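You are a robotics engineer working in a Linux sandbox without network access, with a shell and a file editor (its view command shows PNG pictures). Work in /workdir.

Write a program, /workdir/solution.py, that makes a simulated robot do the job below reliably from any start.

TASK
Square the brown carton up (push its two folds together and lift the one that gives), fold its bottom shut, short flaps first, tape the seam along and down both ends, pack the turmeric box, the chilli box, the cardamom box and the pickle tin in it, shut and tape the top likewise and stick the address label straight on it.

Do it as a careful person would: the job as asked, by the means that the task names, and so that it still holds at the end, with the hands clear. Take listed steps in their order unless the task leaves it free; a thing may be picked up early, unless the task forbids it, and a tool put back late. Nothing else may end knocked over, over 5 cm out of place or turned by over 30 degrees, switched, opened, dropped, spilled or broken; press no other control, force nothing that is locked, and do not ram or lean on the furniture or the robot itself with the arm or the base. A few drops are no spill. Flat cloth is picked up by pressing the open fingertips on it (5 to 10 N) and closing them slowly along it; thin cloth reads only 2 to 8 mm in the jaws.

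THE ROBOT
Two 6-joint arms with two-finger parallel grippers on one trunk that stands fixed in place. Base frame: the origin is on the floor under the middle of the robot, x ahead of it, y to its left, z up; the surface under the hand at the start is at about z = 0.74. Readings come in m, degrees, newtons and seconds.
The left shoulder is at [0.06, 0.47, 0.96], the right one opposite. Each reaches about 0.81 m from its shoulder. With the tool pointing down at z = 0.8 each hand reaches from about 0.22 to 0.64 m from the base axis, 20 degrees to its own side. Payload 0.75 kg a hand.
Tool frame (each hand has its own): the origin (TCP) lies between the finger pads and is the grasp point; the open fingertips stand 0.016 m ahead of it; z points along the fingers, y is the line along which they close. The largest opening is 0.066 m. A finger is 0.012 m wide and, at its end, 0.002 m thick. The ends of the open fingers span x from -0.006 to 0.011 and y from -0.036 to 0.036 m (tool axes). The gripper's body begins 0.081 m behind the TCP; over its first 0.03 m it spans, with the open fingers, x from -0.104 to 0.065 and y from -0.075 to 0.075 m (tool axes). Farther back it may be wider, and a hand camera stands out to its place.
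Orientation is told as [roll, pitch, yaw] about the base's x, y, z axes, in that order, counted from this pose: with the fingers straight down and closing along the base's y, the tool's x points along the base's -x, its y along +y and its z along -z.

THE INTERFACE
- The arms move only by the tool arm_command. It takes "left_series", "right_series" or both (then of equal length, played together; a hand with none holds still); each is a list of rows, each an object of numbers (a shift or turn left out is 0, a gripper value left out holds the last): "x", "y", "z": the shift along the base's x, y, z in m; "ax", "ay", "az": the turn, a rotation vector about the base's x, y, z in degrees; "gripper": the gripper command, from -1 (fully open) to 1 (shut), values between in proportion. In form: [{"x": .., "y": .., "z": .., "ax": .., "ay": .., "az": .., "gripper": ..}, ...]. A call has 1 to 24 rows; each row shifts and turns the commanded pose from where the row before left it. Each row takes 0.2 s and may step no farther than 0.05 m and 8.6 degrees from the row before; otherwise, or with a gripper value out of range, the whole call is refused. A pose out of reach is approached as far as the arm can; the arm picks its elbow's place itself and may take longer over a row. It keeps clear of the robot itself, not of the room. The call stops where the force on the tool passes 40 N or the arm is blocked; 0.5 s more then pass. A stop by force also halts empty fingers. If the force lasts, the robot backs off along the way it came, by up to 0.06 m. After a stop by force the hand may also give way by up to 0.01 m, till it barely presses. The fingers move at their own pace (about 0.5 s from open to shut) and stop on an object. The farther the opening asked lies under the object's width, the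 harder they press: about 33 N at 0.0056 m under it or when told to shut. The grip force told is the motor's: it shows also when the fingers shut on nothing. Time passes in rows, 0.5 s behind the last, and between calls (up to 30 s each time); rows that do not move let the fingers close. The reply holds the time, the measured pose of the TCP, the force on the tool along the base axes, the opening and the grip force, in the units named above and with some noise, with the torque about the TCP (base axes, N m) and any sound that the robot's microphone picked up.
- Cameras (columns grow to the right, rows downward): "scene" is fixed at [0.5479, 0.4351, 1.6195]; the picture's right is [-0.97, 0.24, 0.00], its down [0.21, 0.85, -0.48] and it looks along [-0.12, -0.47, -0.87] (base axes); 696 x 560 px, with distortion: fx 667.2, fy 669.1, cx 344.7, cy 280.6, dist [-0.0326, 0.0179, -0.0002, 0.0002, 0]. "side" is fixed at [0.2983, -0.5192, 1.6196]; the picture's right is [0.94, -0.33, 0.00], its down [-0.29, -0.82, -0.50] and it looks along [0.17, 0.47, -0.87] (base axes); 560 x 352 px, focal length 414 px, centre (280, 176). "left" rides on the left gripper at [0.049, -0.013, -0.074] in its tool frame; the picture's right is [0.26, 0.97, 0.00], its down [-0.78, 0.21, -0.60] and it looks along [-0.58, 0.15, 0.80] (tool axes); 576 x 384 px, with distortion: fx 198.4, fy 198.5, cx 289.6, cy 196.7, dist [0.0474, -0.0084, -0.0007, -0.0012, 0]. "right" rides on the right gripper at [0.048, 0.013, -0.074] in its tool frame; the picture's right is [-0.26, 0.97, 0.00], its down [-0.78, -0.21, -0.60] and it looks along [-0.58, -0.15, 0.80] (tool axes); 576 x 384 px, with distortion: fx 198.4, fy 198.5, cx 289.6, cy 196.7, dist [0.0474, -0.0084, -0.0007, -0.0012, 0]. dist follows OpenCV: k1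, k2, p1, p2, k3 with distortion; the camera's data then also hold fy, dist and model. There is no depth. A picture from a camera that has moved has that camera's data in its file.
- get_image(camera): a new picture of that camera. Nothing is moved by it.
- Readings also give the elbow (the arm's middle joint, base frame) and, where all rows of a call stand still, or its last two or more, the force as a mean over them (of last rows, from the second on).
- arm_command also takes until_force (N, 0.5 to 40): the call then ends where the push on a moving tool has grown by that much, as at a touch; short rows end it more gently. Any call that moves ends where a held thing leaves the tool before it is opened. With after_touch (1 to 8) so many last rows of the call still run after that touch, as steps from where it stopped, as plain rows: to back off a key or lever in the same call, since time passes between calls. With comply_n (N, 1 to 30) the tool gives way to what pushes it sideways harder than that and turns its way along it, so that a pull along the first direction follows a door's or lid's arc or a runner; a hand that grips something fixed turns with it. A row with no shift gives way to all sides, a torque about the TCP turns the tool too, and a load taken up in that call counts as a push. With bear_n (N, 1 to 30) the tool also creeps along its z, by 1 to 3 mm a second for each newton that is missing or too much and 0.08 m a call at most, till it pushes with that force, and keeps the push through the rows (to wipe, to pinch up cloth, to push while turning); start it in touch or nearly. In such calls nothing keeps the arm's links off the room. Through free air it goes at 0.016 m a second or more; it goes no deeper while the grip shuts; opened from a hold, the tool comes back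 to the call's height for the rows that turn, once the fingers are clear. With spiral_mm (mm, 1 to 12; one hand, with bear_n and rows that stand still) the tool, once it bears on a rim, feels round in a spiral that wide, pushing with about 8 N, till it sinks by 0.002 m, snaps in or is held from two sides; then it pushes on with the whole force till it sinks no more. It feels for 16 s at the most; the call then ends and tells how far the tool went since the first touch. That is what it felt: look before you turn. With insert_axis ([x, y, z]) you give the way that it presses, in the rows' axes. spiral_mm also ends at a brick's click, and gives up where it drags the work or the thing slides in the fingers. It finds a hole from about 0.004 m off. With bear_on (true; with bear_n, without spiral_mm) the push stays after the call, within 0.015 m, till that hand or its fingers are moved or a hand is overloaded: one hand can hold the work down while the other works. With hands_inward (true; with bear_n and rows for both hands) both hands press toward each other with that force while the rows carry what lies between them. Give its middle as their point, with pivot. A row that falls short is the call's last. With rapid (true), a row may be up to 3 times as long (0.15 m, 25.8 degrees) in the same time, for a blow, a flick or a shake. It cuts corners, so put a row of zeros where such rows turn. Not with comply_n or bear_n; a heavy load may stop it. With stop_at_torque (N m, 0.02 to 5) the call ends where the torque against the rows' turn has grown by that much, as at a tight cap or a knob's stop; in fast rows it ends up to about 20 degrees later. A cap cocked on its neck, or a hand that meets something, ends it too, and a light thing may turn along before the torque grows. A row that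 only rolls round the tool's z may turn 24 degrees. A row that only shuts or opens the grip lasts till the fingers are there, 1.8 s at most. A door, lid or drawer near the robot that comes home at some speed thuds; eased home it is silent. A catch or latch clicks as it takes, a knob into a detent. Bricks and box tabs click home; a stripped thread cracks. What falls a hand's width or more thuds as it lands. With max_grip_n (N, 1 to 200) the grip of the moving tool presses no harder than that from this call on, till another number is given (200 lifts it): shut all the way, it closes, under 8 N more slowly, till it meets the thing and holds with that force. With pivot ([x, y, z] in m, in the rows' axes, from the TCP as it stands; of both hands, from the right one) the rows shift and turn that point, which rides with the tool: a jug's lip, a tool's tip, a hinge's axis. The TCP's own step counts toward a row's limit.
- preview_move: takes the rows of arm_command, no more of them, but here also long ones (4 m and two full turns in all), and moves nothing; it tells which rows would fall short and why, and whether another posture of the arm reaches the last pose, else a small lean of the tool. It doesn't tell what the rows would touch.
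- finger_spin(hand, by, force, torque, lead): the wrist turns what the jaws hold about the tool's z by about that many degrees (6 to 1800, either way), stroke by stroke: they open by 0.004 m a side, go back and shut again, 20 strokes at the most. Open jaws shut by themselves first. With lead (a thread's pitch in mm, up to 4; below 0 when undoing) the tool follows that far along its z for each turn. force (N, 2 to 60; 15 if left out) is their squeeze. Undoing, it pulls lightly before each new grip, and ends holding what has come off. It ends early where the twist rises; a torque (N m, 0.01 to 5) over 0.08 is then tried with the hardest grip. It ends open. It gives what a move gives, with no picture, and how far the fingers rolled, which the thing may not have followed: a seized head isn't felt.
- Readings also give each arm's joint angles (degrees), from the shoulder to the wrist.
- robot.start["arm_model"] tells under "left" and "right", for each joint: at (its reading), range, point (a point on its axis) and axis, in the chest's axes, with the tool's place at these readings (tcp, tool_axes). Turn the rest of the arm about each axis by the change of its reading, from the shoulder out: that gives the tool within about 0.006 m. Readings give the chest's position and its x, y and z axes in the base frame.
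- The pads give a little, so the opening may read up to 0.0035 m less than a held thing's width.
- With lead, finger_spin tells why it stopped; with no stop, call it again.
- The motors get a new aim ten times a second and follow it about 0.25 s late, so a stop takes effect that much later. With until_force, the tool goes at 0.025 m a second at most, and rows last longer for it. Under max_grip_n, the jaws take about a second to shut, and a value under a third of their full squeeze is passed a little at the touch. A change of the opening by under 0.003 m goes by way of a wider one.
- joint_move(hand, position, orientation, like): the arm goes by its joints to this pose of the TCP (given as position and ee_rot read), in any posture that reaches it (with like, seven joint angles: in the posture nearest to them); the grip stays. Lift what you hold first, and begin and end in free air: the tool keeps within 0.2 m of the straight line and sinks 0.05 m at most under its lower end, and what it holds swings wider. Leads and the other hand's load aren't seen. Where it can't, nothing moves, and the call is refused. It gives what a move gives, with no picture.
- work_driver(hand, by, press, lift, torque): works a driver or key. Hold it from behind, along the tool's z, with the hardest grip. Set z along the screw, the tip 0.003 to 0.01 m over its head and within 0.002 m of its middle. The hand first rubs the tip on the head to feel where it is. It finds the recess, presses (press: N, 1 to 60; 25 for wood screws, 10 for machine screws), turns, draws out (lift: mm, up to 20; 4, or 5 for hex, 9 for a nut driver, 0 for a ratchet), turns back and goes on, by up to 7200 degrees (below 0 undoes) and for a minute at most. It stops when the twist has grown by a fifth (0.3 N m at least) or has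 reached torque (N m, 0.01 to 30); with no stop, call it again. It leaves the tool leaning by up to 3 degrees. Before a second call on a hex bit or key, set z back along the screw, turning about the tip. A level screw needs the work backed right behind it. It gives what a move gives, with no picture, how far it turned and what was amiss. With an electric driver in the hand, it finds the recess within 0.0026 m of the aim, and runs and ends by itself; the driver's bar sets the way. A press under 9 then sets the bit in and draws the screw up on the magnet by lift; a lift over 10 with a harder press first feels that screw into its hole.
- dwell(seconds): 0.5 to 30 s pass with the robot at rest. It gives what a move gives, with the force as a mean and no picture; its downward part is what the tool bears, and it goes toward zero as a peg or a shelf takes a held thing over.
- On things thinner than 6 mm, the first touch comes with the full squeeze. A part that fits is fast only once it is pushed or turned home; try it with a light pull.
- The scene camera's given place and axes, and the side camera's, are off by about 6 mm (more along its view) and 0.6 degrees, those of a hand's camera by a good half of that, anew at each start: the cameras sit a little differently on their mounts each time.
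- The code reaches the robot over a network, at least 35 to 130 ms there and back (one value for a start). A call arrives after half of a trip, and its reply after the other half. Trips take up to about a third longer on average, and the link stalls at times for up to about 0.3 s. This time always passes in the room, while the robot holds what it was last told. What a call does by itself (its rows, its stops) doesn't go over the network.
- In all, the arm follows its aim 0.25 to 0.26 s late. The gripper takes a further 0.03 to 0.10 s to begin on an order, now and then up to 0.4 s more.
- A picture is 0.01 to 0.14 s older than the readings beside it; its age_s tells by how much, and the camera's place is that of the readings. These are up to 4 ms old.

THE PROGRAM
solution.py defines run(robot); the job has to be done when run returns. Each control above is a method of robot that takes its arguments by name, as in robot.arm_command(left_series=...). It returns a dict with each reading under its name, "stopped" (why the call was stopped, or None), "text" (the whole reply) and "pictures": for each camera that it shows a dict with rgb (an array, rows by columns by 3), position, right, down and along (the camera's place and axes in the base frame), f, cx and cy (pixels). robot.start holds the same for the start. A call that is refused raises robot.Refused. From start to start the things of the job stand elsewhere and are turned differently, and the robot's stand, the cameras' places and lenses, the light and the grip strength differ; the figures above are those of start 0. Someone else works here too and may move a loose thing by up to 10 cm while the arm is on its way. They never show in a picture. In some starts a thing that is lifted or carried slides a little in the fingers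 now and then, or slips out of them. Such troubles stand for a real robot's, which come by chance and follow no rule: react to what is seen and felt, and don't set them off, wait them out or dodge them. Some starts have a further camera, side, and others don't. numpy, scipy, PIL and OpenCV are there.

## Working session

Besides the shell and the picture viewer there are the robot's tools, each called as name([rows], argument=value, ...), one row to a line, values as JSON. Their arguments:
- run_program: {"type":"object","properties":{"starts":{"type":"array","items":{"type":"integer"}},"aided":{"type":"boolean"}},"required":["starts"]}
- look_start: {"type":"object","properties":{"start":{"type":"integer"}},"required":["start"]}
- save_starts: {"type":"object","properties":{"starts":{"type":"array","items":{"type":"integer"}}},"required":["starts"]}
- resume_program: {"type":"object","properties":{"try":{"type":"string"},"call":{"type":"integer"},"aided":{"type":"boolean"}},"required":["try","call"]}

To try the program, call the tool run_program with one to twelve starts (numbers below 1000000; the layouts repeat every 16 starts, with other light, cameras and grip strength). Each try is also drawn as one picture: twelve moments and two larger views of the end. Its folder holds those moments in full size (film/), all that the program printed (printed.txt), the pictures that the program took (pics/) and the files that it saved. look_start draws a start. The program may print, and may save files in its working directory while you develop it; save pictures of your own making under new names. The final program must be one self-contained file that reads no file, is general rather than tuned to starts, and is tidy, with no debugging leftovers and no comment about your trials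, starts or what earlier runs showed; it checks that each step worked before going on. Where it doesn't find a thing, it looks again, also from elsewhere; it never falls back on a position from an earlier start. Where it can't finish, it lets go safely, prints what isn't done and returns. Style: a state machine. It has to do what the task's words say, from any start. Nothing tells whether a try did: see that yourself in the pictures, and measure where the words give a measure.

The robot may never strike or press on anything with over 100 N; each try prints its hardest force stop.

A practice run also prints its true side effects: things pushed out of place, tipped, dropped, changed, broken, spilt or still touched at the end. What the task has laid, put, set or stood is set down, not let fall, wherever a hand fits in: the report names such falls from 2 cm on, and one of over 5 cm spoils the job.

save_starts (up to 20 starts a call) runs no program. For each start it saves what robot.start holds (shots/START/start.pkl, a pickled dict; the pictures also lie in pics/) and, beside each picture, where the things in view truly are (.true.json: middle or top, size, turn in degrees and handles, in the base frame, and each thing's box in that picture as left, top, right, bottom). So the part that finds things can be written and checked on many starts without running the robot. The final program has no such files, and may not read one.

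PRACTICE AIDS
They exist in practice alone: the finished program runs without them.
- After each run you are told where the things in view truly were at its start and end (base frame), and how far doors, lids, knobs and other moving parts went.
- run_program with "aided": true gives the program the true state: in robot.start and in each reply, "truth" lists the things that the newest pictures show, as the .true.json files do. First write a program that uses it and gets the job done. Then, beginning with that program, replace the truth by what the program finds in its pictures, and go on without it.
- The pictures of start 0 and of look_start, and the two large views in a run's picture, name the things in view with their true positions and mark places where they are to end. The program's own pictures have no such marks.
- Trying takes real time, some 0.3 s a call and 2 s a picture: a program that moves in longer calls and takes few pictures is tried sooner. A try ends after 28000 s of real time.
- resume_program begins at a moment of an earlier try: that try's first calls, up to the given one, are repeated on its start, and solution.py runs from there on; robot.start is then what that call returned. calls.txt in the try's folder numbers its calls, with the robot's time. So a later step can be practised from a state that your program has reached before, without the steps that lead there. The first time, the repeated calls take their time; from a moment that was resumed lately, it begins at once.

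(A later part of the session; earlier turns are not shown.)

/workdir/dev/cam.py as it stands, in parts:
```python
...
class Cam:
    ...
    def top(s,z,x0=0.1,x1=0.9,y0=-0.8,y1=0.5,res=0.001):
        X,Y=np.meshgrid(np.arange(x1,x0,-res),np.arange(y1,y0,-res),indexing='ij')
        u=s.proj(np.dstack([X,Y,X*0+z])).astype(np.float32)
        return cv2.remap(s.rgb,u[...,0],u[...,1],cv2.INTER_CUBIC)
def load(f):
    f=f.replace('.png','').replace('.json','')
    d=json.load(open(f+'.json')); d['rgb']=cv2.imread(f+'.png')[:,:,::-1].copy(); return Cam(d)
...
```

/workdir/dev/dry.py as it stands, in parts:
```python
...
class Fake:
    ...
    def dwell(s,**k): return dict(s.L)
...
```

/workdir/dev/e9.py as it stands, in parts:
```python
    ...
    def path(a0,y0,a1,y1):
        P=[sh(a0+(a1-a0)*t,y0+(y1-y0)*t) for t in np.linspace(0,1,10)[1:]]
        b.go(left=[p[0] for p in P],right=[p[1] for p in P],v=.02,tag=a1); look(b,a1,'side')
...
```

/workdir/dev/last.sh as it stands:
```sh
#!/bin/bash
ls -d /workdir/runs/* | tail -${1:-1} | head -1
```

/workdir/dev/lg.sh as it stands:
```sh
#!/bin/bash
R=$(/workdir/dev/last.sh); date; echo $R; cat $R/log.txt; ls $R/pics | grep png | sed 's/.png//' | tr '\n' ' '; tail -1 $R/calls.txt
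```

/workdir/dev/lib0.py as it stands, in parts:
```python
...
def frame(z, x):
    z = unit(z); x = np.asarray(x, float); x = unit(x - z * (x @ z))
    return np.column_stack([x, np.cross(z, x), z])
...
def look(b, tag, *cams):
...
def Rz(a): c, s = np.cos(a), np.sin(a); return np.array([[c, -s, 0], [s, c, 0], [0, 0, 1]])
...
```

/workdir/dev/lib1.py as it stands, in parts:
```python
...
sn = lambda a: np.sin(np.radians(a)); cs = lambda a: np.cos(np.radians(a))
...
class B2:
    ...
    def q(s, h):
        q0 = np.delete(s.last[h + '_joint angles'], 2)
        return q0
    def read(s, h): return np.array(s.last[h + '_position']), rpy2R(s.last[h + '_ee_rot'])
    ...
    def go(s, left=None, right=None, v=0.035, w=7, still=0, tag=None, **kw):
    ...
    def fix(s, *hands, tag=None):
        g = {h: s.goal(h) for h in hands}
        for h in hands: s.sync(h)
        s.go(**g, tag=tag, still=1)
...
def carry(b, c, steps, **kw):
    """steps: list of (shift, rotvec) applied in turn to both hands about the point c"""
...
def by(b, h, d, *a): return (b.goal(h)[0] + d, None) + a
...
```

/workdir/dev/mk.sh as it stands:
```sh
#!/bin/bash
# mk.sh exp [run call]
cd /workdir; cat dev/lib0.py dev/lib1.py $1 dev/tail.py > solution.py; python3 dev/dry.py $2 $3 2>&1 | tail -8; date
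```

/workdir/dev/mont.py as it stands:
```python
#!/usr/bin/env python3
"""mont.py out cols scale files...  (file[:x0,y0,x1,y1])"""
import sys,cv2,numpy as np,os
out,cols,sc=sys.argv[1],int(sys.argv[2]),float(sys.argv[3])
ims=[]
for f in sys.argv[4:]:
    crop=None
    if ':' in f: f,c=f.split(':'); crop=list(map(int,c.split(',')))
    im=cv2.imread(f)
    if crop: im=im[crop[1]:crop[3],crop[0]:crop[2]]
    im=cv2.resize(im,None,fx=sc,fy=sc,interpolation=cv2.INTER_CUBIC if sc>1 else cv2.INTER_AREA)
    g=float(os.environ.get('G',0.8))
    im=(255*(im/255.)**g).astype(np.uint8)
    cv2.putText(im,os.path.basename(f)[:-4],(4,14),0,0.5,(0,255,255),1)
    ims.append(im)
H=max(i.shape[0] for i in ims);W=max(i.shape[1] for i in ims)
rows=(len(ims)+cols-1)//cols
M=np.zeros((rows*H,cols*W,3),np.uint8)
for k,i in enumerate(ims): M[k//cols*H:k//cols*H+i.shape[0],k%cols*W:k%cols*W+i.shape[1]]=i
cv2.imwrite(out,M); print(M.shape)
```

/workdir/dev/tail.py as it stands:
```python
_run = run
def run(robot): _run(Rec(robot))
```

```bash
cd /workdir && dev/lg.sh
```

```text
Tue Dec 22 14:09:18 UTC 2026
/workdir/runs/015_start0
150 l t 91.6 [0.378 0.128 1.001] err [-11 -12   1] [ 2.  1. -2.] F [-11  10  -1] q [ 61  42  46 -38 120 116] w 0.0037  
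150 r t 91.6 [ 0.42  -0.11   0.994] err [ 10 -11  -6] [-0.  2. -2.] F [-1 -4 -4] q [ 38   6 102  31  37 -43] w 0.0035  
LOOK 150  bbf=-2 bw=45 fbf=0 lbf=4 ltf=0 lw=135 rbf=0 rtf=0 rw=135 | brown carton [0.351, -0.054, 0.884] yaw -78.0 tilt 89 
90 l t 95.9 [0.398 0.141 1.004] err [-2  1  4] [-1. -0.  0.] F [ 3 -6 -1] q [ 59   7 100 -46  60  85] w 0.0021  
90 r t 95.9 [ 0.399 -0.103  0.994] err [-1 -3 -6] [-1.  1.  0.] F [-3 -9 -2] q [ 63  13  93 -50  61  85] w 0.0026  
LOOK 90  bbf=-1 bw=90 fbf=0 lbf=0 ltf=0 lw=89 rbf=1 rtf=0 rw=89 | brown carton [0.317, 0.018, 0.887] yaw -89.0 tilt 91 
LOOK rel  bbf=-1 bw=90 fbf=0 lbf=0 ltf=0 lw=89 rbf=0 rtf=0 rw=89 | brown carton [0.32, 0.019, 0.876] yaw -89.0 tilt 90 
40 l t 104.7 [0.405 0.117 0.968] err [5 6 4] [0. 2. 1.] F [-6  8  2] q [ 27  13 101  60  57 -89] w 0.0397  
40 r t 104.7 [ 0.404 -0.078  0.965] err [ 4 -7  0] [-0.  2. -0.] F [-7 -9  2] q [ 34  17  96  53  53 -83] w 0.0403  
LOOK 40  bbf=-1 bw=90 fbf=0 lbf=31 ltf=0 lw=89 rbf=30 rtf=0 rw=89 | brown carton [0.325, 0.019, 0.876] yaw -89.0 tilt 90 
0 l t 106.2 [0.397 0.142 0.981] err [-3 -1  5] [-0.  3.  0.] F [ 8 -4 -1] q [ 23  10 104  59  60 -90] w 0.0398  
0 r t 106.2 [ 0.397 -0.103  0.976] err [-3  0  0] [-0.  2.  1.] F [8 5 0] q [ 31  13 100  53  56 -85] w 0.0406  
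LOOK 0  bbf=-1 bw=91 fbf=0 lbf=12 ltf=0 lw=88 rbf=11 rtf=0 rw=88 | brown carton [0.319, 0.02, 0.876] yaw -89.0 tilt 90 
90 l t 108.8 [0.401 0.093 0.932] err [1 0 6] [-1.  2.  0.] F [1 0 7] q [ 29  18 102  65  52 -95] w 0.0398  
90 r t 108.8 [ 0.401 -0.054  0.929] err [ 1 -1  3] [0. 2. 0.] F [1 0 7] q [ 37  22  96  58  49 -89] w 0.0404  
LOOK 90  bbf=-1 bw=91 fbf=0 lbf=88 ltf=0 lw=88 rbf=88 rtf=0 rw=88 | brown carton [0.322, 0.021, 0.876] yaw -89.0 tilt 90 
20 l t 111.1 [0.399 0.124 0.978] err [-1 -2  5] [-0.  3. -0.] F [ 7 -3 -1] q [ 26  12 101  59  59 -89] w 0.0398  
20 r t 111.1 [ 0.397 -0.087  0.972] err [-3 -1 -1] [0. 2. 1.] F [7 6 0] q [ 33  15  98  54  55 -85] w 0.0404  
LOOK 20  bbf=-1 bw=92 fbf=0 lbf=43 ltf=0 lw=88 rbf=43 rtf=0 rw=88 | brown carton [0.32, 0.02, 0.876] yaw -89.0 tilt 90 
130 l t 114.3 [0.396 0.096 0.909] err [-4 -9 15] [-2.  2. -1.] F [ 1 -2 11] q [  29   20  105   70   51 -103] w 0.0394  
130 r t 114.3 [ 0.396 -0.056  0.906] err [-4  8 13] [1. 2. 1.] F [ 2  5 12] q [ 36  23  99  63  47 -97] w 0.0403  
LOOK 130  bbf=-1 bw=92 fbf=-1 lbf=117 ltf=0 lw=87 rbf=118 rtf=0 rw=87 | brown carton [0.324, 0.022, 0.876] yaw -89.0 tilt 90 
LOOK   bbf=-1 bw=92 fbf=-1 lbf=117 ltf=0 lw=87 rbf=118 rtf=0 rw=87 | brown carton [0.324, 0.022, 0.876] yaw -89.0 tilt 90 
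30 l t 117.0 [0.398 0.117 0.974] err [-2 -1  4] [-1.  3.  0.] F [ 7 -4  0] q [ 27  12 102  60  57 -89] w 0.0399  
30 r t 117.0 [ 0.398 -0.078  0.97 ] err [-2  0  1] [0. 2. 1.] F [ 7  5 -1] q [ 34  16  96  53  54 -84] w 0.0406  
LOOK 30  bbf=-1 bw=92 fbf=-1 lbf=61 ltf=0 lw=87 rbf=62 rtf=0 rw=87 | brown carton [0.322, 0.022, 0.876] yaw -89.0 tilt 90 
LOOK dw  bbf=-1 bw=92 fbf=-1 lbf=61 ltf=0 lw=87 rbf=62 rtf=0 rw=87 | brown carton [0.322, 0.022, 0.876] yaw -89.0 tilt 90 
077_side 080_side 084_side 088_side 090_side 093_side 095_side 097_side 098_scene 100_side 103_side 83 127.7 s get_image
```

```bash
cd /workdir && P=runs/015_start0/pics; python3 dev/mont.py v/a.png 3 1 $P/077_side.png $P/084_side.png $P/093_side.png $P/097_side.png $P/098_scene.png:100,80,660,432 $P/103_side.png
```

```text
(704, 1680, 3)
```

View /workdir/v/a.png

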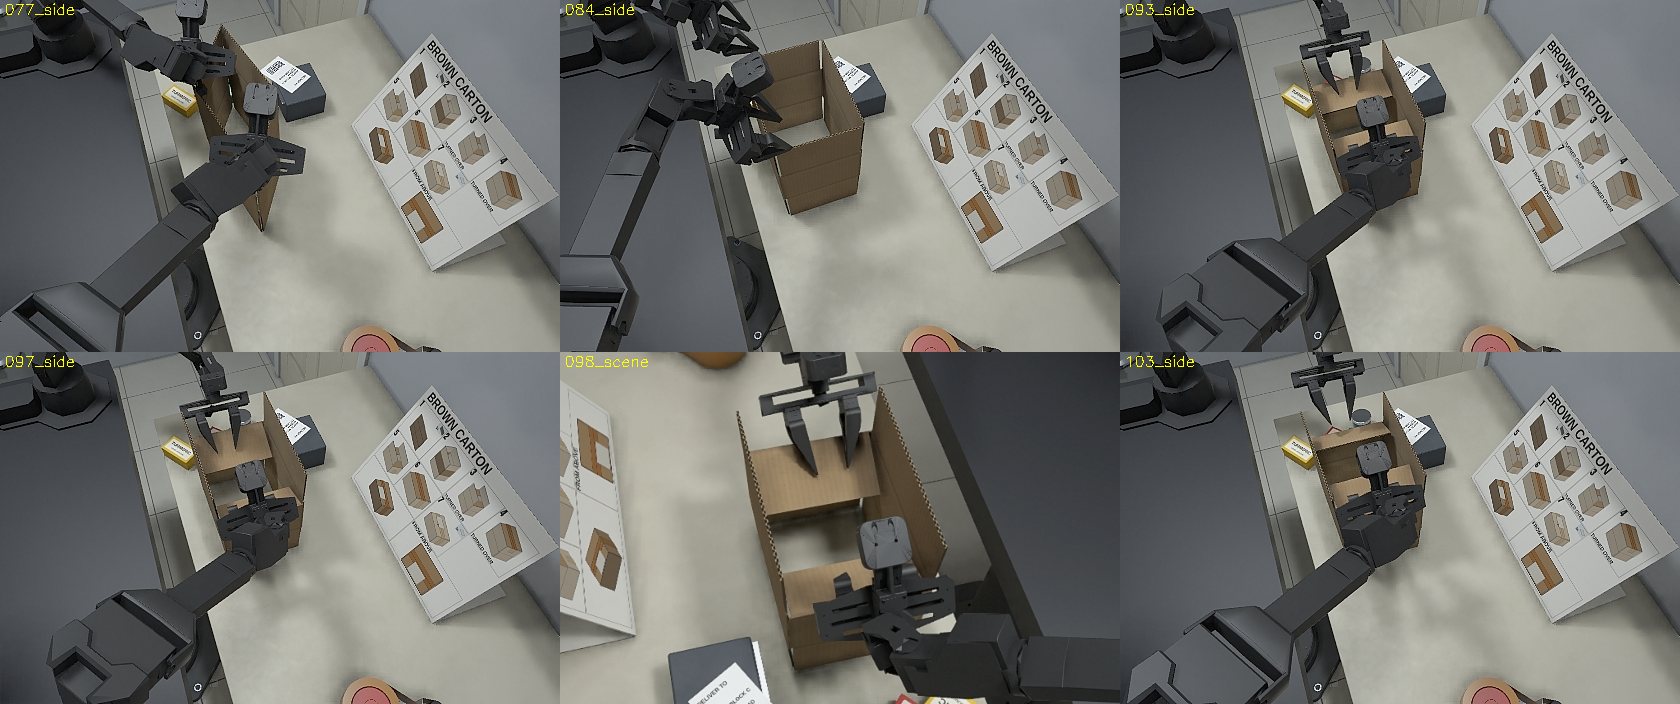

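```bash
cd /workdir
cat > dev/e10.py <<'E'
def run(robot):
    b = B2(robot); Z=np.array([0,0,1.])
    X=.408; Y=.02; H=.923
    RR=lambda a: frame([0,sn(a),-cs(a)],[0,-1,-1])
    RL=lambda a: frame([0,-sn(a),-cs(a)],[0,1,-1])
    def fold(*A,r=.05,t=40):
        b.go(left=[([X,Y+.123-r*sn(a),H+.003+r*cs(a)],RL(t)) for a in A],right=[([X,Y-.123+r*sn(a),H+.003+r*cs(a)],RR(t)) for a in A],v=.01,tag=A[-1]); look(b,A[-1],'side')
    fold(50,70,90,110); robot.dwell(seconds=30); fold(90,70,50)
    fold(70,90,110,130,145,t=25); fold(130,110,90,70,50,t=25)
    R1=frame([.45,-.45,-.77],[0,0,-1])
    b.go(left=[([X,Y+.1,1.05],RL(40),0),([X-.105,Y,1.05],R1),([X-.105,Y,H+.065],R1)],right=[([X,Y-.1,1.05],RR(45),0),([X+.105,Y-.04,1.04],RR(48)),([X+.105,Y-.03,H+.065],RR(42))])
    r=.065
    for a in (10,20,35,50,70,90):
        b.go(left=([X-.092+r*sn(a),Y,H+.007+r*cs(a)],None),right=([X+.092-r*sn(a),Y-.03,H+.007+r*cs(a)],None),v=.008,tag=a); look(b,a,'side')
    look(b,a,'scene')
E
dev/mk.sh dev/e10.py 015 82
```

```text
 dry ok
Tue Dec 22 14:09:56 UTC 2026
```

resume_program(try="015_start0", call=82, aided=true)

```text
start 0: the program ran to its end; ended at 179 s after 23 calls; force stops 1, the hardest at 40 N; side effects: pa carton front bottom is still touched; pa carton back bottom is still touched; picture: runs/016_start0/film.png
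truly, at the start (base frame, m): brown carton middle [0.446, -0.085, 0.742], turned -90.0 degrees; turmeric box middle [0.313, 0.108, 0.757], turned -90.0 degrees; brown carton inside top [0.401, -0.085, 0.828], turned -90.0 degrees; chilli box middle [0.371, 0.229, 0.757], turned -142.0 degrees; cardamom box middle [0.453, 0.101, 0.755], turned 70.0 degrees; pickle tin middle [0.473, 0.26, 0.761], turned 174.0 degrees; address label middle [0.566, 0.165, 0.815], turned -90.0 degrees; brown carton left bottom flap middle [0.356, -0.05, 0.749], turned to 0.0 degrees (shut 90.0, open 0.0); brown carton front bottom flap middle [0.352, -0.085, 0.742], turned to 0.0 degrees (shut 90.0, open 0.0); brown carton left wall middle [0.446, -0.05, 0.749], turned to 2.0 degrees (shut 90.0, open 0.0); brown carton back bottom flap middle [0.352, -0.255, 0.752], turned to 0.0 degrees (shut 90.0, open 0.0); brown carton back wall middle [0.446, -0.255, 0.752], turned to 178.0 degrees (shut 90.0, open 0.0); brown carton left top flap middle [0.536, -0.05, 0.749], turned to 0.0 degrees (shut 90.0, open 0.0); brown carton front top flap middle [0.54, -0.085, 0.742], turned to 0.0 degrees (shut 90.0, open 0.0); brown carton back top flap middle [0.54, -0.255, 0.752], turned to 0.0 degrees (shut 90.0, open 0.0); label feeder middle [0.592, 0.165, 0.777], turned -90.0 degrees
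truly, at the end (base frame, m): brown carton middle [0.336, 0.047, 0.876], turned -108.0 degrees; turmeric box middle [0.294, 0.26, 0.757], turned -56.0 degrees; brown carton inside top [0.419, 0.02, 0.921], turned -108.0 degrees; chilli box middle [0.38, 0.263, 0.757], turned -139.0 degrees; cardamom box middle [0.448, 0.252, 0.755], turned 71.0 degrees; pickle tin middle [0.483, 0.314, 0.761], turned 155.0 degrees; address label middle [0.573, 0.188, 0.815], turned -127.0 degrees; brown carton front bottom flap middle [0.338, 0.047, 0.97], turned to 1.6 degrees (shut 90.0, open 0.0); brown carton back bottom flap middle [0.498, -0.01, 0.97], turned to 2.5 degrees (shut 90.0, open 0.0); brown carton right bottom flap middle [0.393, -0.061, 0.943], turned to 63.2 degrees (shut 90.0, open 0.0); brown carton right wall middle [0.38, -0.098, 0.876], turned to 88.6 degrees (shut 90.0, open 0.0); brown carton back wall middle [0.5, -0.011, 0.876], turned to 91.4 degrees (shut 90.0, open 0.0); brown carton left bottom flap middle [0.443, 0.094, 0.935], turned to 74.5 degrees (shut 90.0, open 0.0); brown carton front top flap middle [0.336, 0.047, 0.783], turned to -1.1 degrees (shut 90.0, open 0.0); brown carton right top flap middle [0.38, -0.098, 0.787], turned to -0.0 degrees (shut 90.0, open 0.0); brown carton left wall middle [0.457, 0.134, 0.876], turned to 88.6 degrees (shut 90.0, open 0.0)
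truly, parts that move: brown carton left bottom flap turns from 90 (shut) to 0 (open) degrees: 0 at the start, -1.6 to 141.1 on the way, 74.5 at the end; brown carton front bottom flap turns from 90 (shut) to 0 (open) degrees: 0 at the start, -2.7 to 4.3 on the way, 1.6 at the end; brown carton left wall turns from 90 (shut) to 0 (open) degrees: 2 at the start, 2 to 135 on the way, 88.6 at the end; brown carton back bottom flap turns from 90 (shut) to 0 (open) degrees: 0 at the start, -0.5 to 6.7 on the way, 2.5 at the end; brown carton back wall turns from 90 (shut) to 0 (open) degrees: 178 at the start, 45 to 178 on the way, 91.4 at the end; brown carton left top flap turns from 90 (shut) to 0 (open) degrees: 0 at the start, -0.5 to 0 on the way, -0.5 at the end; brown carton front top flap turns from 90 (shut) to 0 (open) degrees: 0 at the start, -1.4 to 1.5 on the way, -1.1 at the end; brown carton back top flap turns from 90 (shut) to 0 (open) degrees: 0 at the start, 0 to 2.2 on the way, 2.2 at the end
```

```bash
cd /workdir && dev/lg.sh
```

```text
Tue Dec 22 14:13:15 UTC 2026
/workdir/runs/016_start0
110 l t 130.2 [0.407 0.095 0.915] err [-1 -1  6] [-0. -0. -0.] F [ 1 -1  6] q [ 32  20  97  49  50 -82] w 0.0397  
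110 r t 130.2 [ 0.407 -0.056  0.916] err [-1  0  7] [ 0.  0. -0.] F [1 2 7] q [ 39  23  91  41  48 -74] w 0.0405  
LOOK 110  bbf=0 bw=92 fbf=0 lbf=108 ltf=0 lw=87 rbf=105 rtf=0 rw=87 | brown carton [0.325, 0.022, 0.876] yaw -90.0 tilt 90 
50 l t 162.6 [0.407 0.105 0.962] err [-1  0  4] [-0. -0. -0.] F [ 0  0 -4] q [ 31  15  94  44  56 -76] w 0.0397  
50 r t 162.6 [ 0.407 -0.067  0.96 ] err [-1 -2  1] [0. 0. 0.] F [ 0  0 -5] q [ 38  19  89  37  54 -69] w 0.0405  
LOOK 50  bbf=0 bw=92 fbf=0 lbf=67 ltf=0 lw=87 rbf=63 rtf=0 rw=87 | brown carton [0.325, 0.022, 0.876] yaw -90.0 tilt 90 
145 l t 165.4 [0.401 0.107 0.895] err [-7 -8 10] [-1. -0. -1.] F [ 6 -9  2] q [ 36  22  92  28  54 -64] w 0.0397  
145 r t 165.4 [ 0.403 -0.056  0.929] err [-5 18 44] [ 5. -2. -1.] F [ 6 12 23] q [ 43  23  84  22  54 -55] w 0.0405  
LOOK 145  bbf=0 bw=87 fbf=-2 lbf=141 ltf=0 lw=92 rbf=87 rtf=0 rw=92 | brown carton [0.321, 0.019, 0.879] yaw -89.0 tilt 90 
50 l t 168.1 [0.407 0.105 0.961] err [-1  1  3] [-0. -0. -1.] F [ 0 -1 -5] q [ 36  19  83  24  66 -58] w 0.0397  
50 r t 168.1 [ 0.406 -0.065  0.96 ] err [-2  0  2] [ 0. -0.  0.] F [ 1  2 -3] q [ 43  23  76  17  66 -51] w 0.0405  
LOOK 50  bbf=0 bw=88 fbf=0 lbf=74 ltf=0 lw=91 rbf=63 rtf=0 rw=91 | brown carton [0.323, 0.023, 0.876] yaw -89.0 tilt 90 
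10 l t 172.5 [0.321 0.018 0.992] err [-6 -2 -2] [ 2. -1. -1.] F [-6  8 -1] q [ 64  10  95 -20  42  34] w 0.0002  
10 r t 172.5 [ 0.5   -0.019  0.991] err [11 -9 -3] [-0. -0. -1.] F [17 10  2] q [ 36  38  51  32  68 -58] w 0.0  
LOOK 10  bbf=5 btf=0 bw=89 fbf=3 ftf=1 lbf=74 lw=90 rbf=63 rw=90 | brown carton [0.33, 0.056, 0.876] yaw -104.0 tilt 90 
20 l t 173.5 [0.32  0.014 0.989] err [-18  -6  -3] [ 2. -0. -2.] F [-12   9   0] q [ 63  11  94 -18  42  31] w 0.0002  
20 r t 173.5 [ 0.496 -0.025  0.991] err [ 19 -15   0] [-0. -1. -2.] F [19 10  2] q [ 36  36  56  32  65 -58] w 0.0  
LOOK 20  bbf=6 btf=0 bw=89 fbf=4 ftf=1 lbf=74 lw=90 rbf=63 rw=90 | brown carton [0.332, 0.058, 0.877] yaw -106.0 tilt 90 
35 l t 174.8 [0.318 0.004 0.982] err [-35 -16  -1] [ 2.  0. -4.] F [-18  10   2] q [ 63  12  94 -16  41  29] w 0.0002  
35 r t 174.8 [ 0.496 -0.035  0.993] err [ 33 -25  10] [ 1. -2. -4.] F [22  6  5] q [ 35  32  62  32  61 -60] w 0.0  
LOOK 35  bbf=6 btf=0 bw=89 fbf=4 ftf=0 lbf=74 lw=90 rbf=63 rw=90 | brown carton [0.331, 0.053, 0.88] yaw -106.0 tilt 90 
50 l t 176.0 [ 0.317 -0.004  0.974] err [-49 -24   3] [ 1.  0. -5.] F [-22   9   5] q [ 64  13  94 -15  39  28] w 0.0002  
50 r t 176.0 [ 0.497 -0.042  0.994] err [ 47 -32  23] [ 2. -4. -6.] F [26  6 11] q [ 35  30  66  34  57 -62] w 0.0  
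LOOK 50  bbf=6 btf=2 bw=89 fbf=4 ftf=0 lbf=74 lw=90 rbf=63 rw=90 | brown carton [0.331, 0.048, 0.883] yaw -106.0 tilt 90 
70 l t 177.3 [ 0.315 -0.011  0.953] err [-62 -31   1] [ 1.  1. -6.] F [-23   3   9] q [ 64  16  95 -14  35  27] w 0.0002  
70 r t 177.3 [ 0.498 -0.047  0.997] err [ 59 -37  45] [ 3. -6. -7.] F [27  4 18] q [ 35  27  71  36  53 -64] w 0.0  
LOOK 70  bbf=6 bw=89 fbf=3 ftf=-1 lbf=74 lw=90 rbf=63 rtf=0 rw=90 | brown carton [0.332, 0.045, 0.885] yaw -106.0 tilt 90 
STOP l t 178.5 [ 0.313 -0.009  0.94 ] err [-68 -29  10] [ 2.  1. -7.] F [-2  4 -1] q [ 64  16  96 -15  34  28] w 0.0002 stopped in row 3 (right hand): the force on the tool passed its limit at 40 [('stops so far', '1, the hardest at 40 N')]
STOP r t 178.5 [ 0.504 -0.05   0.998] err [ 69 -40  68] [ 5. -6. -8.] F [1 0 0] q [ 34  27  72  38  51 -66] w 0.0 stopped in row 3 (right hand): the force on the tool passed its limit at 40 [('stops so far', '1, the hardest at 40 N')]
LOOK 90  bbf=2 bw=91 fbf=1 ftf=-1 lbf=74 lw=88 rbf=63 rtf=0 rw=88 | brown carton [0.336, 0.047, 0.876] yaw -108.0 tilt 90 
LOOK 90  bbf=2 bw=91 fbf=1 ftf=-1 lbf=74 lw=88 rbf=63 rtf=0 rw=88 | brown carton [0.336, 0.047, 0.876] yaw -108.0 tilt 90 
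107_side 111_side 113_side 115_side 119_side 121_side 123_side 125_side 127_side 129_side 130_scene 105 178.6 s get_image
```

```bash
cd /workdir
cat > /tmp/t.py <<'E'
import sys; sys.path.insert(0,'dev')
from cam import *
ims=[]
for s in range(16):
    c=[load('shots/%d/pics/000_%s'%(s,n)) for n in ('scene','side')]; res=.0035
    a,b=[k.top(.742,.1,.95,-.85,.5,res) for k in c]
    im=np.where((a.sum(2)>b.sum(2)*.7)[...,None],a,b).copy()
    P=lambda x,y:(int((.5-y)/res),int((.95-x)/res))
    for y in (.47,-.47): cv2.circle(im,P(.06,y),int(.59/res),(0,255,255),1); cv2.circle(im,P(.06,y),int(.74/res),(0,120,255),1)
    cv2.line(im,P(.1,0),P(.95,0),(255,0,255),1); cv2.line(im,P(.4,.5),P(.4,-.85),(255,0,255),1)
    cv2.putText(im,str(s),(3,16),0,.6,(255,255,0),2); ims.append(im)
cv2.imwrite('v/a.png',np.vstack([np.hstack(ims[i:i+4]) for i in range(0,16,4)])[:,:,::-1])
E
python3 /tmp/t.py
```

```text
(no output)
```

View /workdir/v/a.png

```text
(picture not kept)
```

```bash
cd /workdir
cat > dev/e11.py <<'E'
def run(robot):
    b = B2(robot); Z=np.array([0,0,1.])
    X=.408; Y=.02; H=.923
    RR=lambda a,r=0: frame([0,sn(a),-cs(a)],[0,-1,-1])@Rz(np.radians(r))
    RL=lambda a: frame([0,-sn(a),-cs(a)],[0,1,-1])
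    b.pt['right']=np.array([.002,-.034,.016]); XF=X-.087; d=.045
    b.go(right=[by(b,'right',[0,-.08,.02],.066),([XF+d,Y-.15,H+.05],RR(55,15))]); b.fix('left','right')
    r=.042
    A=(20,45,70,92)
    b.go(left=[([X+.01,Y+.123-r*sn(a),H+.003+r*cs(a)],RL(50)) for a in A],right=[([XF+d,Y-.123+r*sn(a),H+.003+r*cs(a)],None) for a in A],v=.01,tag='short'); look(b,'short','side')
    for ro in (50,80,105):
        b.go(right=(None,RR(55,ro)),tag=ro); look(b,ro,'side')
    look(b,'','scene')
    b.go(left=[by(b,'left',[0,.03,.04]),([X+.01,Y+.15,H+.06],None,.066),([X+.135,Y+.15,H+.05],RL(40)),([X+.135,Y+.07,H+.05],None)],
         right=[([XF+d,Y-.123+r-.01,H+.012],RR(45,100)),([XF+d,Y-.135,H+.005],RR(35,100)),([XF+d,Y-.14,H-.02],None)],tag='out'); look(b,'out','scene')
    b.go(left=([X+.06,Y+.07,H+.05],None),v=.01,tag='k1'); look(b,'k1','scene')
    b.go(left=([X,Y+.07,H+.035],None),v=.01,tag='k2'); look(b,'k2','scene')
    b.go(left=([X,Y+.07,H+.002],None),v=.01,tag='k3'); look(b,'k3','scene')
    b.go(right=by(b,'right',[0,-.05,.1]),tag='off'); look(b,'off','scene','side')
E
dev/mk.sh dev/e11.py 015 82
```

```text
 dry ok
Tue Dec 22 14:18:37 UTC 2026
```

resume_program(try="015_start0", call=82, aided=true)

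```text
start 0: the program ran to its end; ended at 149 s after 22 calls; force stops 0; side effects: none; picture: runs/017_start0/film.png
truly, at the start (base frame, m): brown carton middle [0.446, -0.085, 0.742], turned -90.0 degrees; turmeric box middle [0.313, 0.108, 0.757], turned -90.0 degrees; brown carton inside top [0.401, -0.085, 0.828], turned -90.0 degrees; chilli box middle [0.371, 0.229, 0.757], turned -142.0 degrees; cardamom box middle [0.453, 0.101, 0.755], turned 70.0 degrees; pickle tin middle [0.473, 0.26, 0.761], turned 174.0 degrees; address label middle [0.566, 0.165, 0.815], turned -90.0 degrees; brown carton left bottom flap middle [0.356, -0.05, 0.749], turned to 0.0 degrees (shut 90.0, open 0.0); brown carton front bottom flap middle [0.352, -0.085, 0.742], turned to 0.0 degrees (shut 90.0, open 0.0); brown carton left wall middle [0.446, -0.05, 0.749], turned to 2.0 degrees (shut 90.0, open 0.0); brown carton back bottom flap middle [0.352, -0.255, 0.752], turned to 0.0 degrees (shut 90.0, open 0.0); brown carton back wall middle [0.446, -0.255, 0.752], turned to 178.0 degrees (shut 90.0, open 0.0); brown carton left top flap middle [0.536, -0.05, 0.749], turned to 0.0 degrees (shut 90.0, open 0.0); brown carton front top flap middle [0.54, -0.085, 0.742], turned to 0.0 degrees (shut 90.0, open 0.0); brown carton back top flap middle [0.54, -0.255, 0.752], turned to 0.0 degrees (shut 90.0, open 0.0); label feeder middle [0.592, 0.165, 0.777], turned -90.0 degrees
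truly, at the end (base frame, m): brown carton middle [0.376, -0.055, 0.876], turned -113.0 degrees; turmeric box middle [0.294, 0.26, 0.757], turned -56.0 degrees; brown carton inside top [0.456, -0.088, 0.921], turned -113.0 degrees; chilli box middle [0.38, 0.263, 0.757], turned -139.0 degrees; cardamom box middle [0.448, 0.252, 0.755], turned 71.0 degrees; pickle tin middle [0.483, 0.314, 0.761], turned 155.0 degrees; address label middle [0.573, 0.188, 0.815], turned -127.0 degrees; brown carton front bottom flap middle [0.384, -0.058, 0.97], turned to 10.8 degrees (shut 90.0, open 0.0); brown carton right bottom flap middle [0.426, -0.159, 0.929], turned to 82.6 degrees (shut 90.0, open 0.0); brown carton left wall middle [0.504, 0.026, 0.876], turned to 91.0 degrees (shut 90.0, open 0.0); brown carton left bottom flap middle [0.489, -0.012, 0.937], turned to 71.9 degrees (shut 90.0, open 0.0); brown carton right wall middle [0.41, -0.199, 0.876], turned to 91.0 degrees (shut 90.0, open 0.0); brown carton back bottom flap middle [0.538, -0.119, 0.97], turned to -0.7 degrees (shut 90.0, open 0.0); brown carton left top flap middle [0.504, 0.026, 0.787], turned to -0.5 degrees (shut 90.0, open 0.0); brown carton front top flap middle [0.376, -0.054, 0.783], turned to -0.9 degrees (shut 90.0, open 0.0); brown carton back wall middle [0.538, -0.119, 0.876], turned to 89.0 degrees (shut 90.0, open 0.0)
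truly, parts that move: brown carton left bottom flap turns from 90 (shut) to 0 (open) degrees: 0 at the start, 0 to 107.1 on the way, 71.9 at the end; brown carton front bottom flap turns from 90 (shut) to 0 (open) degrees: 0 at the start, -0.3 to 32.6 on the way, 10.8 at the end; brown carton left wall turns from 90 (shut) to 0 (open) degrees: 2 at the start, 2 to 92.2 on the way, 91 at the end; brown carton back bottom flap turns from 90 (shut) to 0 (open) degrees: 0 at the start, -0.8 to 0 on the way, -0.7 at the end; brown carton back wall turns from 90 (shut) to 0 (open) degrees: 178 at the start, 87.8 to 178 on the way, 89 at the end; brown carton left top flap turns from 90 (shut) to 0 (open) degrees: 0 at the start, -0.5 to 0 on the way, -0.5 at the end; brown carton front top flap turns from 90 (shut) to 0 (open) degrees: 0 at the start, -1.5 to 0 on the way, -0.9 at the end; brown carton back top flap turns from 90 (shut) to 0 (open) degrees: 0 at the start, 0 to 0 on the way, 0 at the end
```

```bash
cd /workdir && dev/lg.sh
```

```text
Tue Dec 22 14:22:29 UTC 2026
/workdir/runs/017_start0
short l t 133.3 [0.419 0.102 0.928] err [1 1 3] [-0. -0.  0.] F [0 0 5] q [ 28  20 100  64  52 -97] w 0.0397  
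short r t 133.3 [ 0.367 -0.061  0.924] err [ 1  0 -1] [ 0.  1. -1.] F [2 1 7] q [ 42  13 113  75  41 -89] w 0.0659  
LOOK short  bbf=0 bw=92 fbf=0 lbf=93 ltf=0 lw=87 rbf=95 rtf=0 rw=87 | brown carton [0.327, 0.024, 0.876] yaw -90.0 tilt 90 
50 r t 135.0 [ 0.366 -0.061  0.922] err [ 0  0 -3] [-0.  0. -1.] F [-6 -5  2] q [ 42  14 109  70  41 -48] w 0.066  
LOOK 50  bbf=0 bw=92 fbf=4 lbf=94 ltf=0 lw=87 rbf=97 rtf=0 rw=87 | brown carton [0.326, 0.024, 0.876] yaw -90.0 tilt 90 
80 r t 136.6 [ 0.36  -0.058  0.92 ] err [-6  3 -5] [-1. -1.  1.] F [-6 -4  0] q [ 42  15 105  66  43 -15] w 0.066  
LOOK 80  bbf=0 bw=91 fbf=17 lbf=95 ltf=0 lw=88 rbf=97 rtf=0 rw=88 | brown carton [0.336, 0.027, 0.876] yaw -90.0 tilt 90 
105 r t 138.1 [ 0.347 -0.05   0.924] err [-19  11   0] [-2. -4.  6.] F [-10  -5   2] q [ 42  17 101  62  46   7] w 0.0659  
LOOK 105  bbf=0 bw=91 fbf=32 lbf=107 ltf=0 lw=88 rbf=103 rtf=0 rw=88 | brown carton [0.326, 0.039, 0.888] yaw -94.0 tilt 94 
LOOK   bbf=0 bw=91 fbf=32 lbf=107 ltf=0 lw=88 rbf=103 rtf=0 rw=88 | brown carton [0.326, 0.039, 0.888] yaw -94.0 tilt 94 
out l t 141.2 [0.542 0.089 0.969] err [-1 -1 -4] [-0.  0. -0.] F [-12   5  -2] q [ 25  41  50  39  75 -68] w 0.0657  
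out r t 141.2 [ 0.368 -0.112  0.922] err [ 2  8 19] [ 1. -1. -0.] F [ 0  0 25] q [41 14 99 32 49 32] w 0.066  
LOOK out  bbf=0 fbf=21 ftf=-1 lbf=77 ltf=0 lw=92 rbf=91 rtf=1 rw=92 | brown carton [0.397, -0.013, 0.876] yaw -116.0 tilt 90 
k1 l t 143.5 [0.468 0.092 0.974] err [0 2 1] [ 0. -0. -0.] F [10 -5  0] q [ 29  25  76  41  64 -72] w 0.0657  
LOOK k1  bbf=0 bw=87 fbf=21 ftf=-1 lbf=77 lw=92 rbf=91 rtf=1 rw=92 | brown carton [0.397, -0.013, 0.876] yaw -116.0 tilt 90 
k2 l t 145.5 [0.408 0.092 0.96 ] err [0 2 2] [ 0. -0. -0.] F [ 8 -4  0] q [ 33  17  92  43  55 -74] w 0.0657  
LOOK k2  bbf=0 bw=87 fbf=21 ftf=-1 lbf=78 lw=92 rbf=92 rtf=1 rw=92 | brown carton [0.397, -0.013, 0.876] yaw -116.0 tilt 90 
k3 l t 147.0 [0.405 0.092 0.923] err [-3  2 -2] [ 0.  0. -0.] F [ 0 -1  2] q [ 33  19  96  46  52 -79] w 0.0657  
LOOK k3  bbf=0 fbf=22 ftf=-1 lbf=78 ltf=0 lw=92 rbf=93 rtf=1 rw=92 | brown carton [0.397, -0.013, 0.876] yaw -116.0 tilt 90 
off r t 148.4 [ 0.365 -0.171  1.   ] err [-1 -1 -3] [-1.  0. -0.] F [ 0  0 -4] q [34  4 95 27 65 37] w 0.0659  
LOOK off  bbf=0 bw=89 fbf=10 ftf=0 lbf=71 ltf=0 lw=91 rbf=82 rw=91 | brown carton [0.376, -0.055, 0.876] yaw -113.0 tilt 90 
110_side 113_side 115_side 117_side 118_scene 120_scene 122_scene 124_scene 126_scene 128_scene 129_side 104 148.6 s get_image
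```

```bash
cd /workdir && P=runs/017_start0/pics; python3 dev/mont.py v/a.png 3 1.6 $P/110_side.png:80,0,380,260 $P/115_side.png:80,0,380,260 $P/117_side.png:80,0,380,260 $P/118_scene.png:250,60,550,380 $P/120_scene.png:220,60,520,380 $P/128_scene.png:220,60,520,380
```

```text
(1024, 1440, 3)
```

View /workdir/v/a.png

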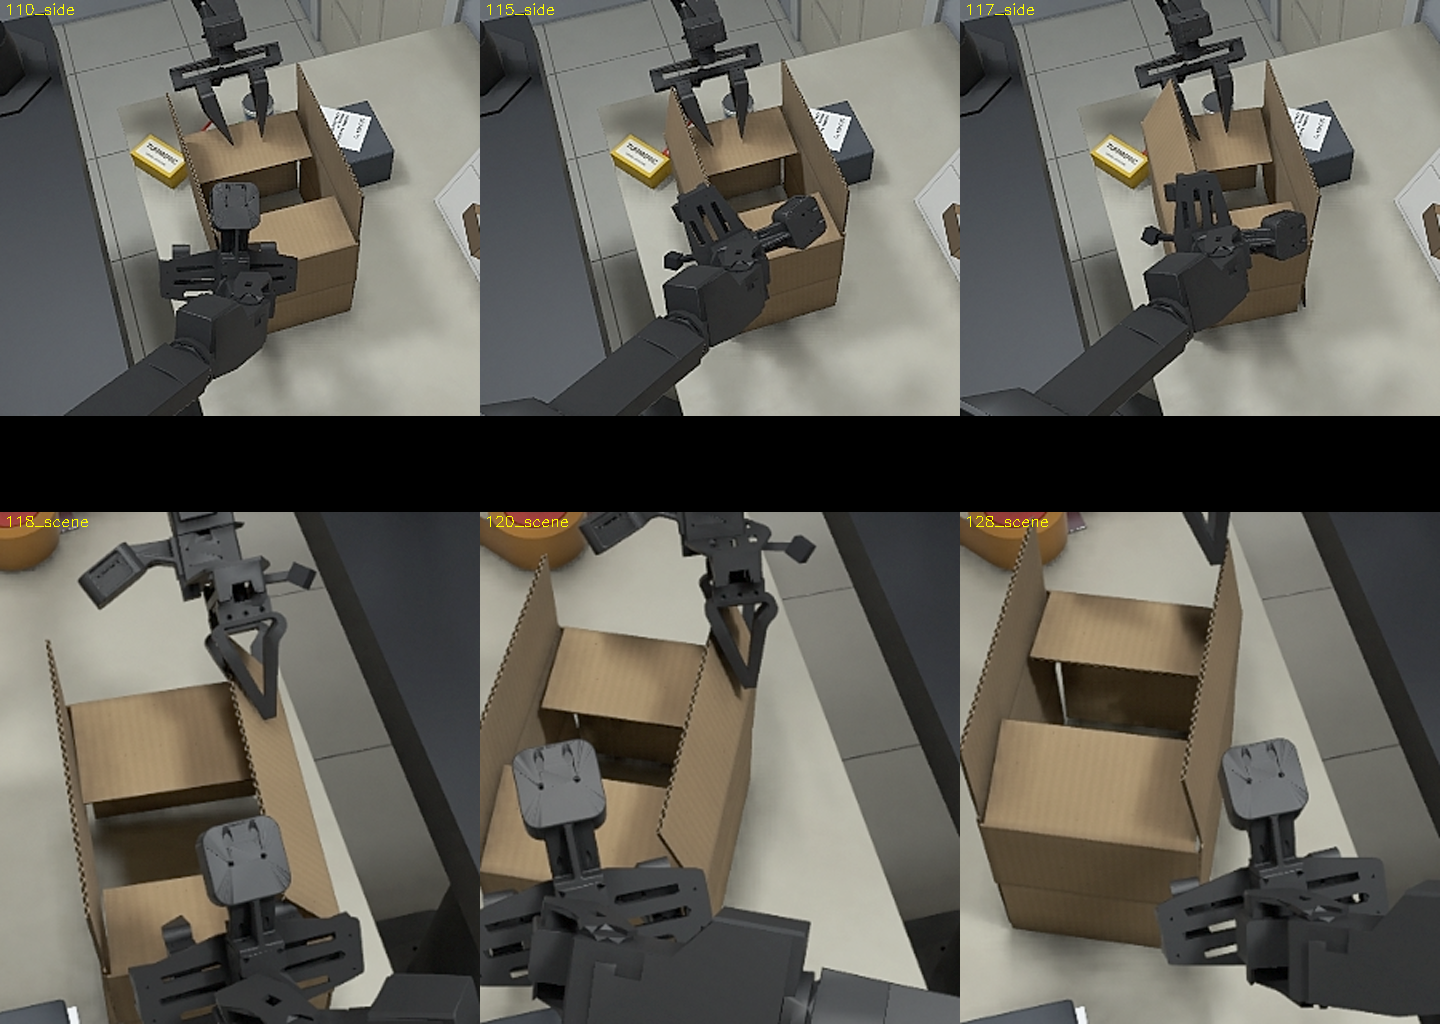

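```bash
cd /workdir && sed -n 58,68p runs/015_start0/calls.txt
cat > dev/e12.py <<'E'
def run(robot):
    b = B2(robot); Z=np.array([0,0,1.])
    psi=40; S=np.array([-sn(psi),cs(psi),0]); T=np.array([cs(psi),sn(psi),0])
    carry(b,[.41,.02,1],[([0,-.06,0],[0,0,psi]),([0,0,-.012],[0,0,0])],tag='yaw')
    b.go(left=(None,None,.05),right=(None,None,.05))
    b.go(left=by(b,'left',.06*Z-.04*T),right=by(b,'right',.06*Z-.04*T)); th=look(b,'rel','side')
    psi=th['brown carton']['yaw']+90; S=np.array([-sn(psi),cs(psi),0]); T=np.array([cs(psi),sn(psi),0])
    C=np.array(th['brown carton']['centre'])+.087*T+.047*Z
    P=lambda s,t,z: C+s*S+t*T+z*Z
    RL=lambda a: frame(-S*sn(a)-Z*cs(a),S-Z)
    RR=lambda a: frame(T*sn(a)-Z*cs(a),-T-Z)
    b.go(left=[(P(.15,.035,.12),RL(50),.03),(P(.14,.035,.05),None)],right=[(P(.175,.015,.12),RR(25),.066),(P(.175,.015,.05),None)][:0]+[(P(-.175,.015,.12),RR(25),.066),(P(-.175,.015,.05),None)],tag='pre')
    A=(20,45,70,92); r=.04
    b.go(left=[(P(.123-r*sn(a),.035,.003+r*cs(a)),None) for a in A]+[(P(.087,.035,-.026),None)],right=[(P(-.123-.035+r*sn(a),.015,.003+r*cs(a)),RR(15)) for a in A]+[(P(-.116,.015,-.03),None)],v=.01,tag='short'); look(b,'short','side','scene')
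    b.go(right=(None,None,.03)); look(b,'p30','scene')
    b.go(right=(None,None,.0),tag='pinch'); look(b,'p0','scene')
    b.go(right=(None,None,.066)); b.go(right=(P(-.116,.015,.12),None)); look(b,'up','scene')
    r=.065
    b.go(right=[(P(-.05,-.12,.12),RR(45),.05),(P(-.05,-.10,r),None)])
    for A in ((10,20,35),(50,65,80,90)):
        b.go(right=[(P(-.05,-.089+r*sn(a),.006+r*cs(a)),RR(45-a/6)) for a in A],v=.01,tag=A[-1]); look(b,'F','scene')
    b.go(right=by(b,'right',-.008*Z),tag='press')
    b.go(left=[(P(.11,.035,.03),None),(P(.15,.035,.07),None,.066),(P(.15,.135,.075),RL(35)),(P(.06,.135,.075),None)]); look(b,'out','scene')
    b.go(left=[(P(.06,.035+.089-.07*sn(a),.006+.07*cs(a)),None) for a in (15,30,45)]+[(P(.06,.04,.05),None),(P(.06,0,.045),None)],v=.01,tag='k1'); look(b,'k1','scene')
    b.go(left=(P(.06,0,-.002),None),v=.01,tag='k2')
    b.go(right=by(b,'right',.1*Z-.05*T)); look(b,'end','scene','side')
E
dev/mk.sh dev/e12.py 015 63
```

```text
58 85.4 s get_image
59 87.9 s arm_command
60 91.6 s arm_command
61 91.7 s get_image
62 95.9 s arm_command
63 96.0 s get_image
64 96.8 s arm_command
65 97.9 s arm_command
66 99.1 s arm_command
67 99.2 s get_image
68 103.0 s arm_command
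                    ~~~~^^^^^^^^^^^^
  File "/workdir/solution.py", line 180, in run
    b.go(left=by(b,'left',.06*Z-.04*T),right=by(b,'right',.06*Z-.04*T)); th=look(b,'rel','side')
    ~~~~^^^^^^^^^^^^^^^^^^^^^^^^^^^^^^^^^^^^^^^^^^^^^^^^^^^^^^^^^^^^^^^
  File "/workdir/solution.py", line 132, in go
    assert qs, ('unreachable', h, pi)
           ^^
AssertionError: ('unreachable', 'left', array([0.285 , 0.0131, 1.065 ]))
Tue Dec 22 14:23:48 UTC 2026
```

```bash
cd /workdir && python3 - <<'E'
s=open('dev/e12.py').read()
s=s.replace("([0,-.06,0],[0,0,psi])","([-.01,-.04,0],[0,0,psi])").replace("    psi=th[","    if th['brown carton']['tilt']==0: th['brown carton']={'yaw':-50,'centre':np.array([.4,-.02,.876])-.087*T}\n    psi=th[")
s=s.replace("right=[(P(.175,.015,.12),RR(25),.066),(P(.175,.015,.05),None)][:0]+","right=")
open('dev/e12.py','w').write(s)
E
dev/mk.sh dev/e12.py 015 62
```

```text
   LIMIT/JUMP left [ 53.   7. 121. -53.   3.  55.]
 dry ok
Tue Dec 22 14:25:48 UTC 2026
```

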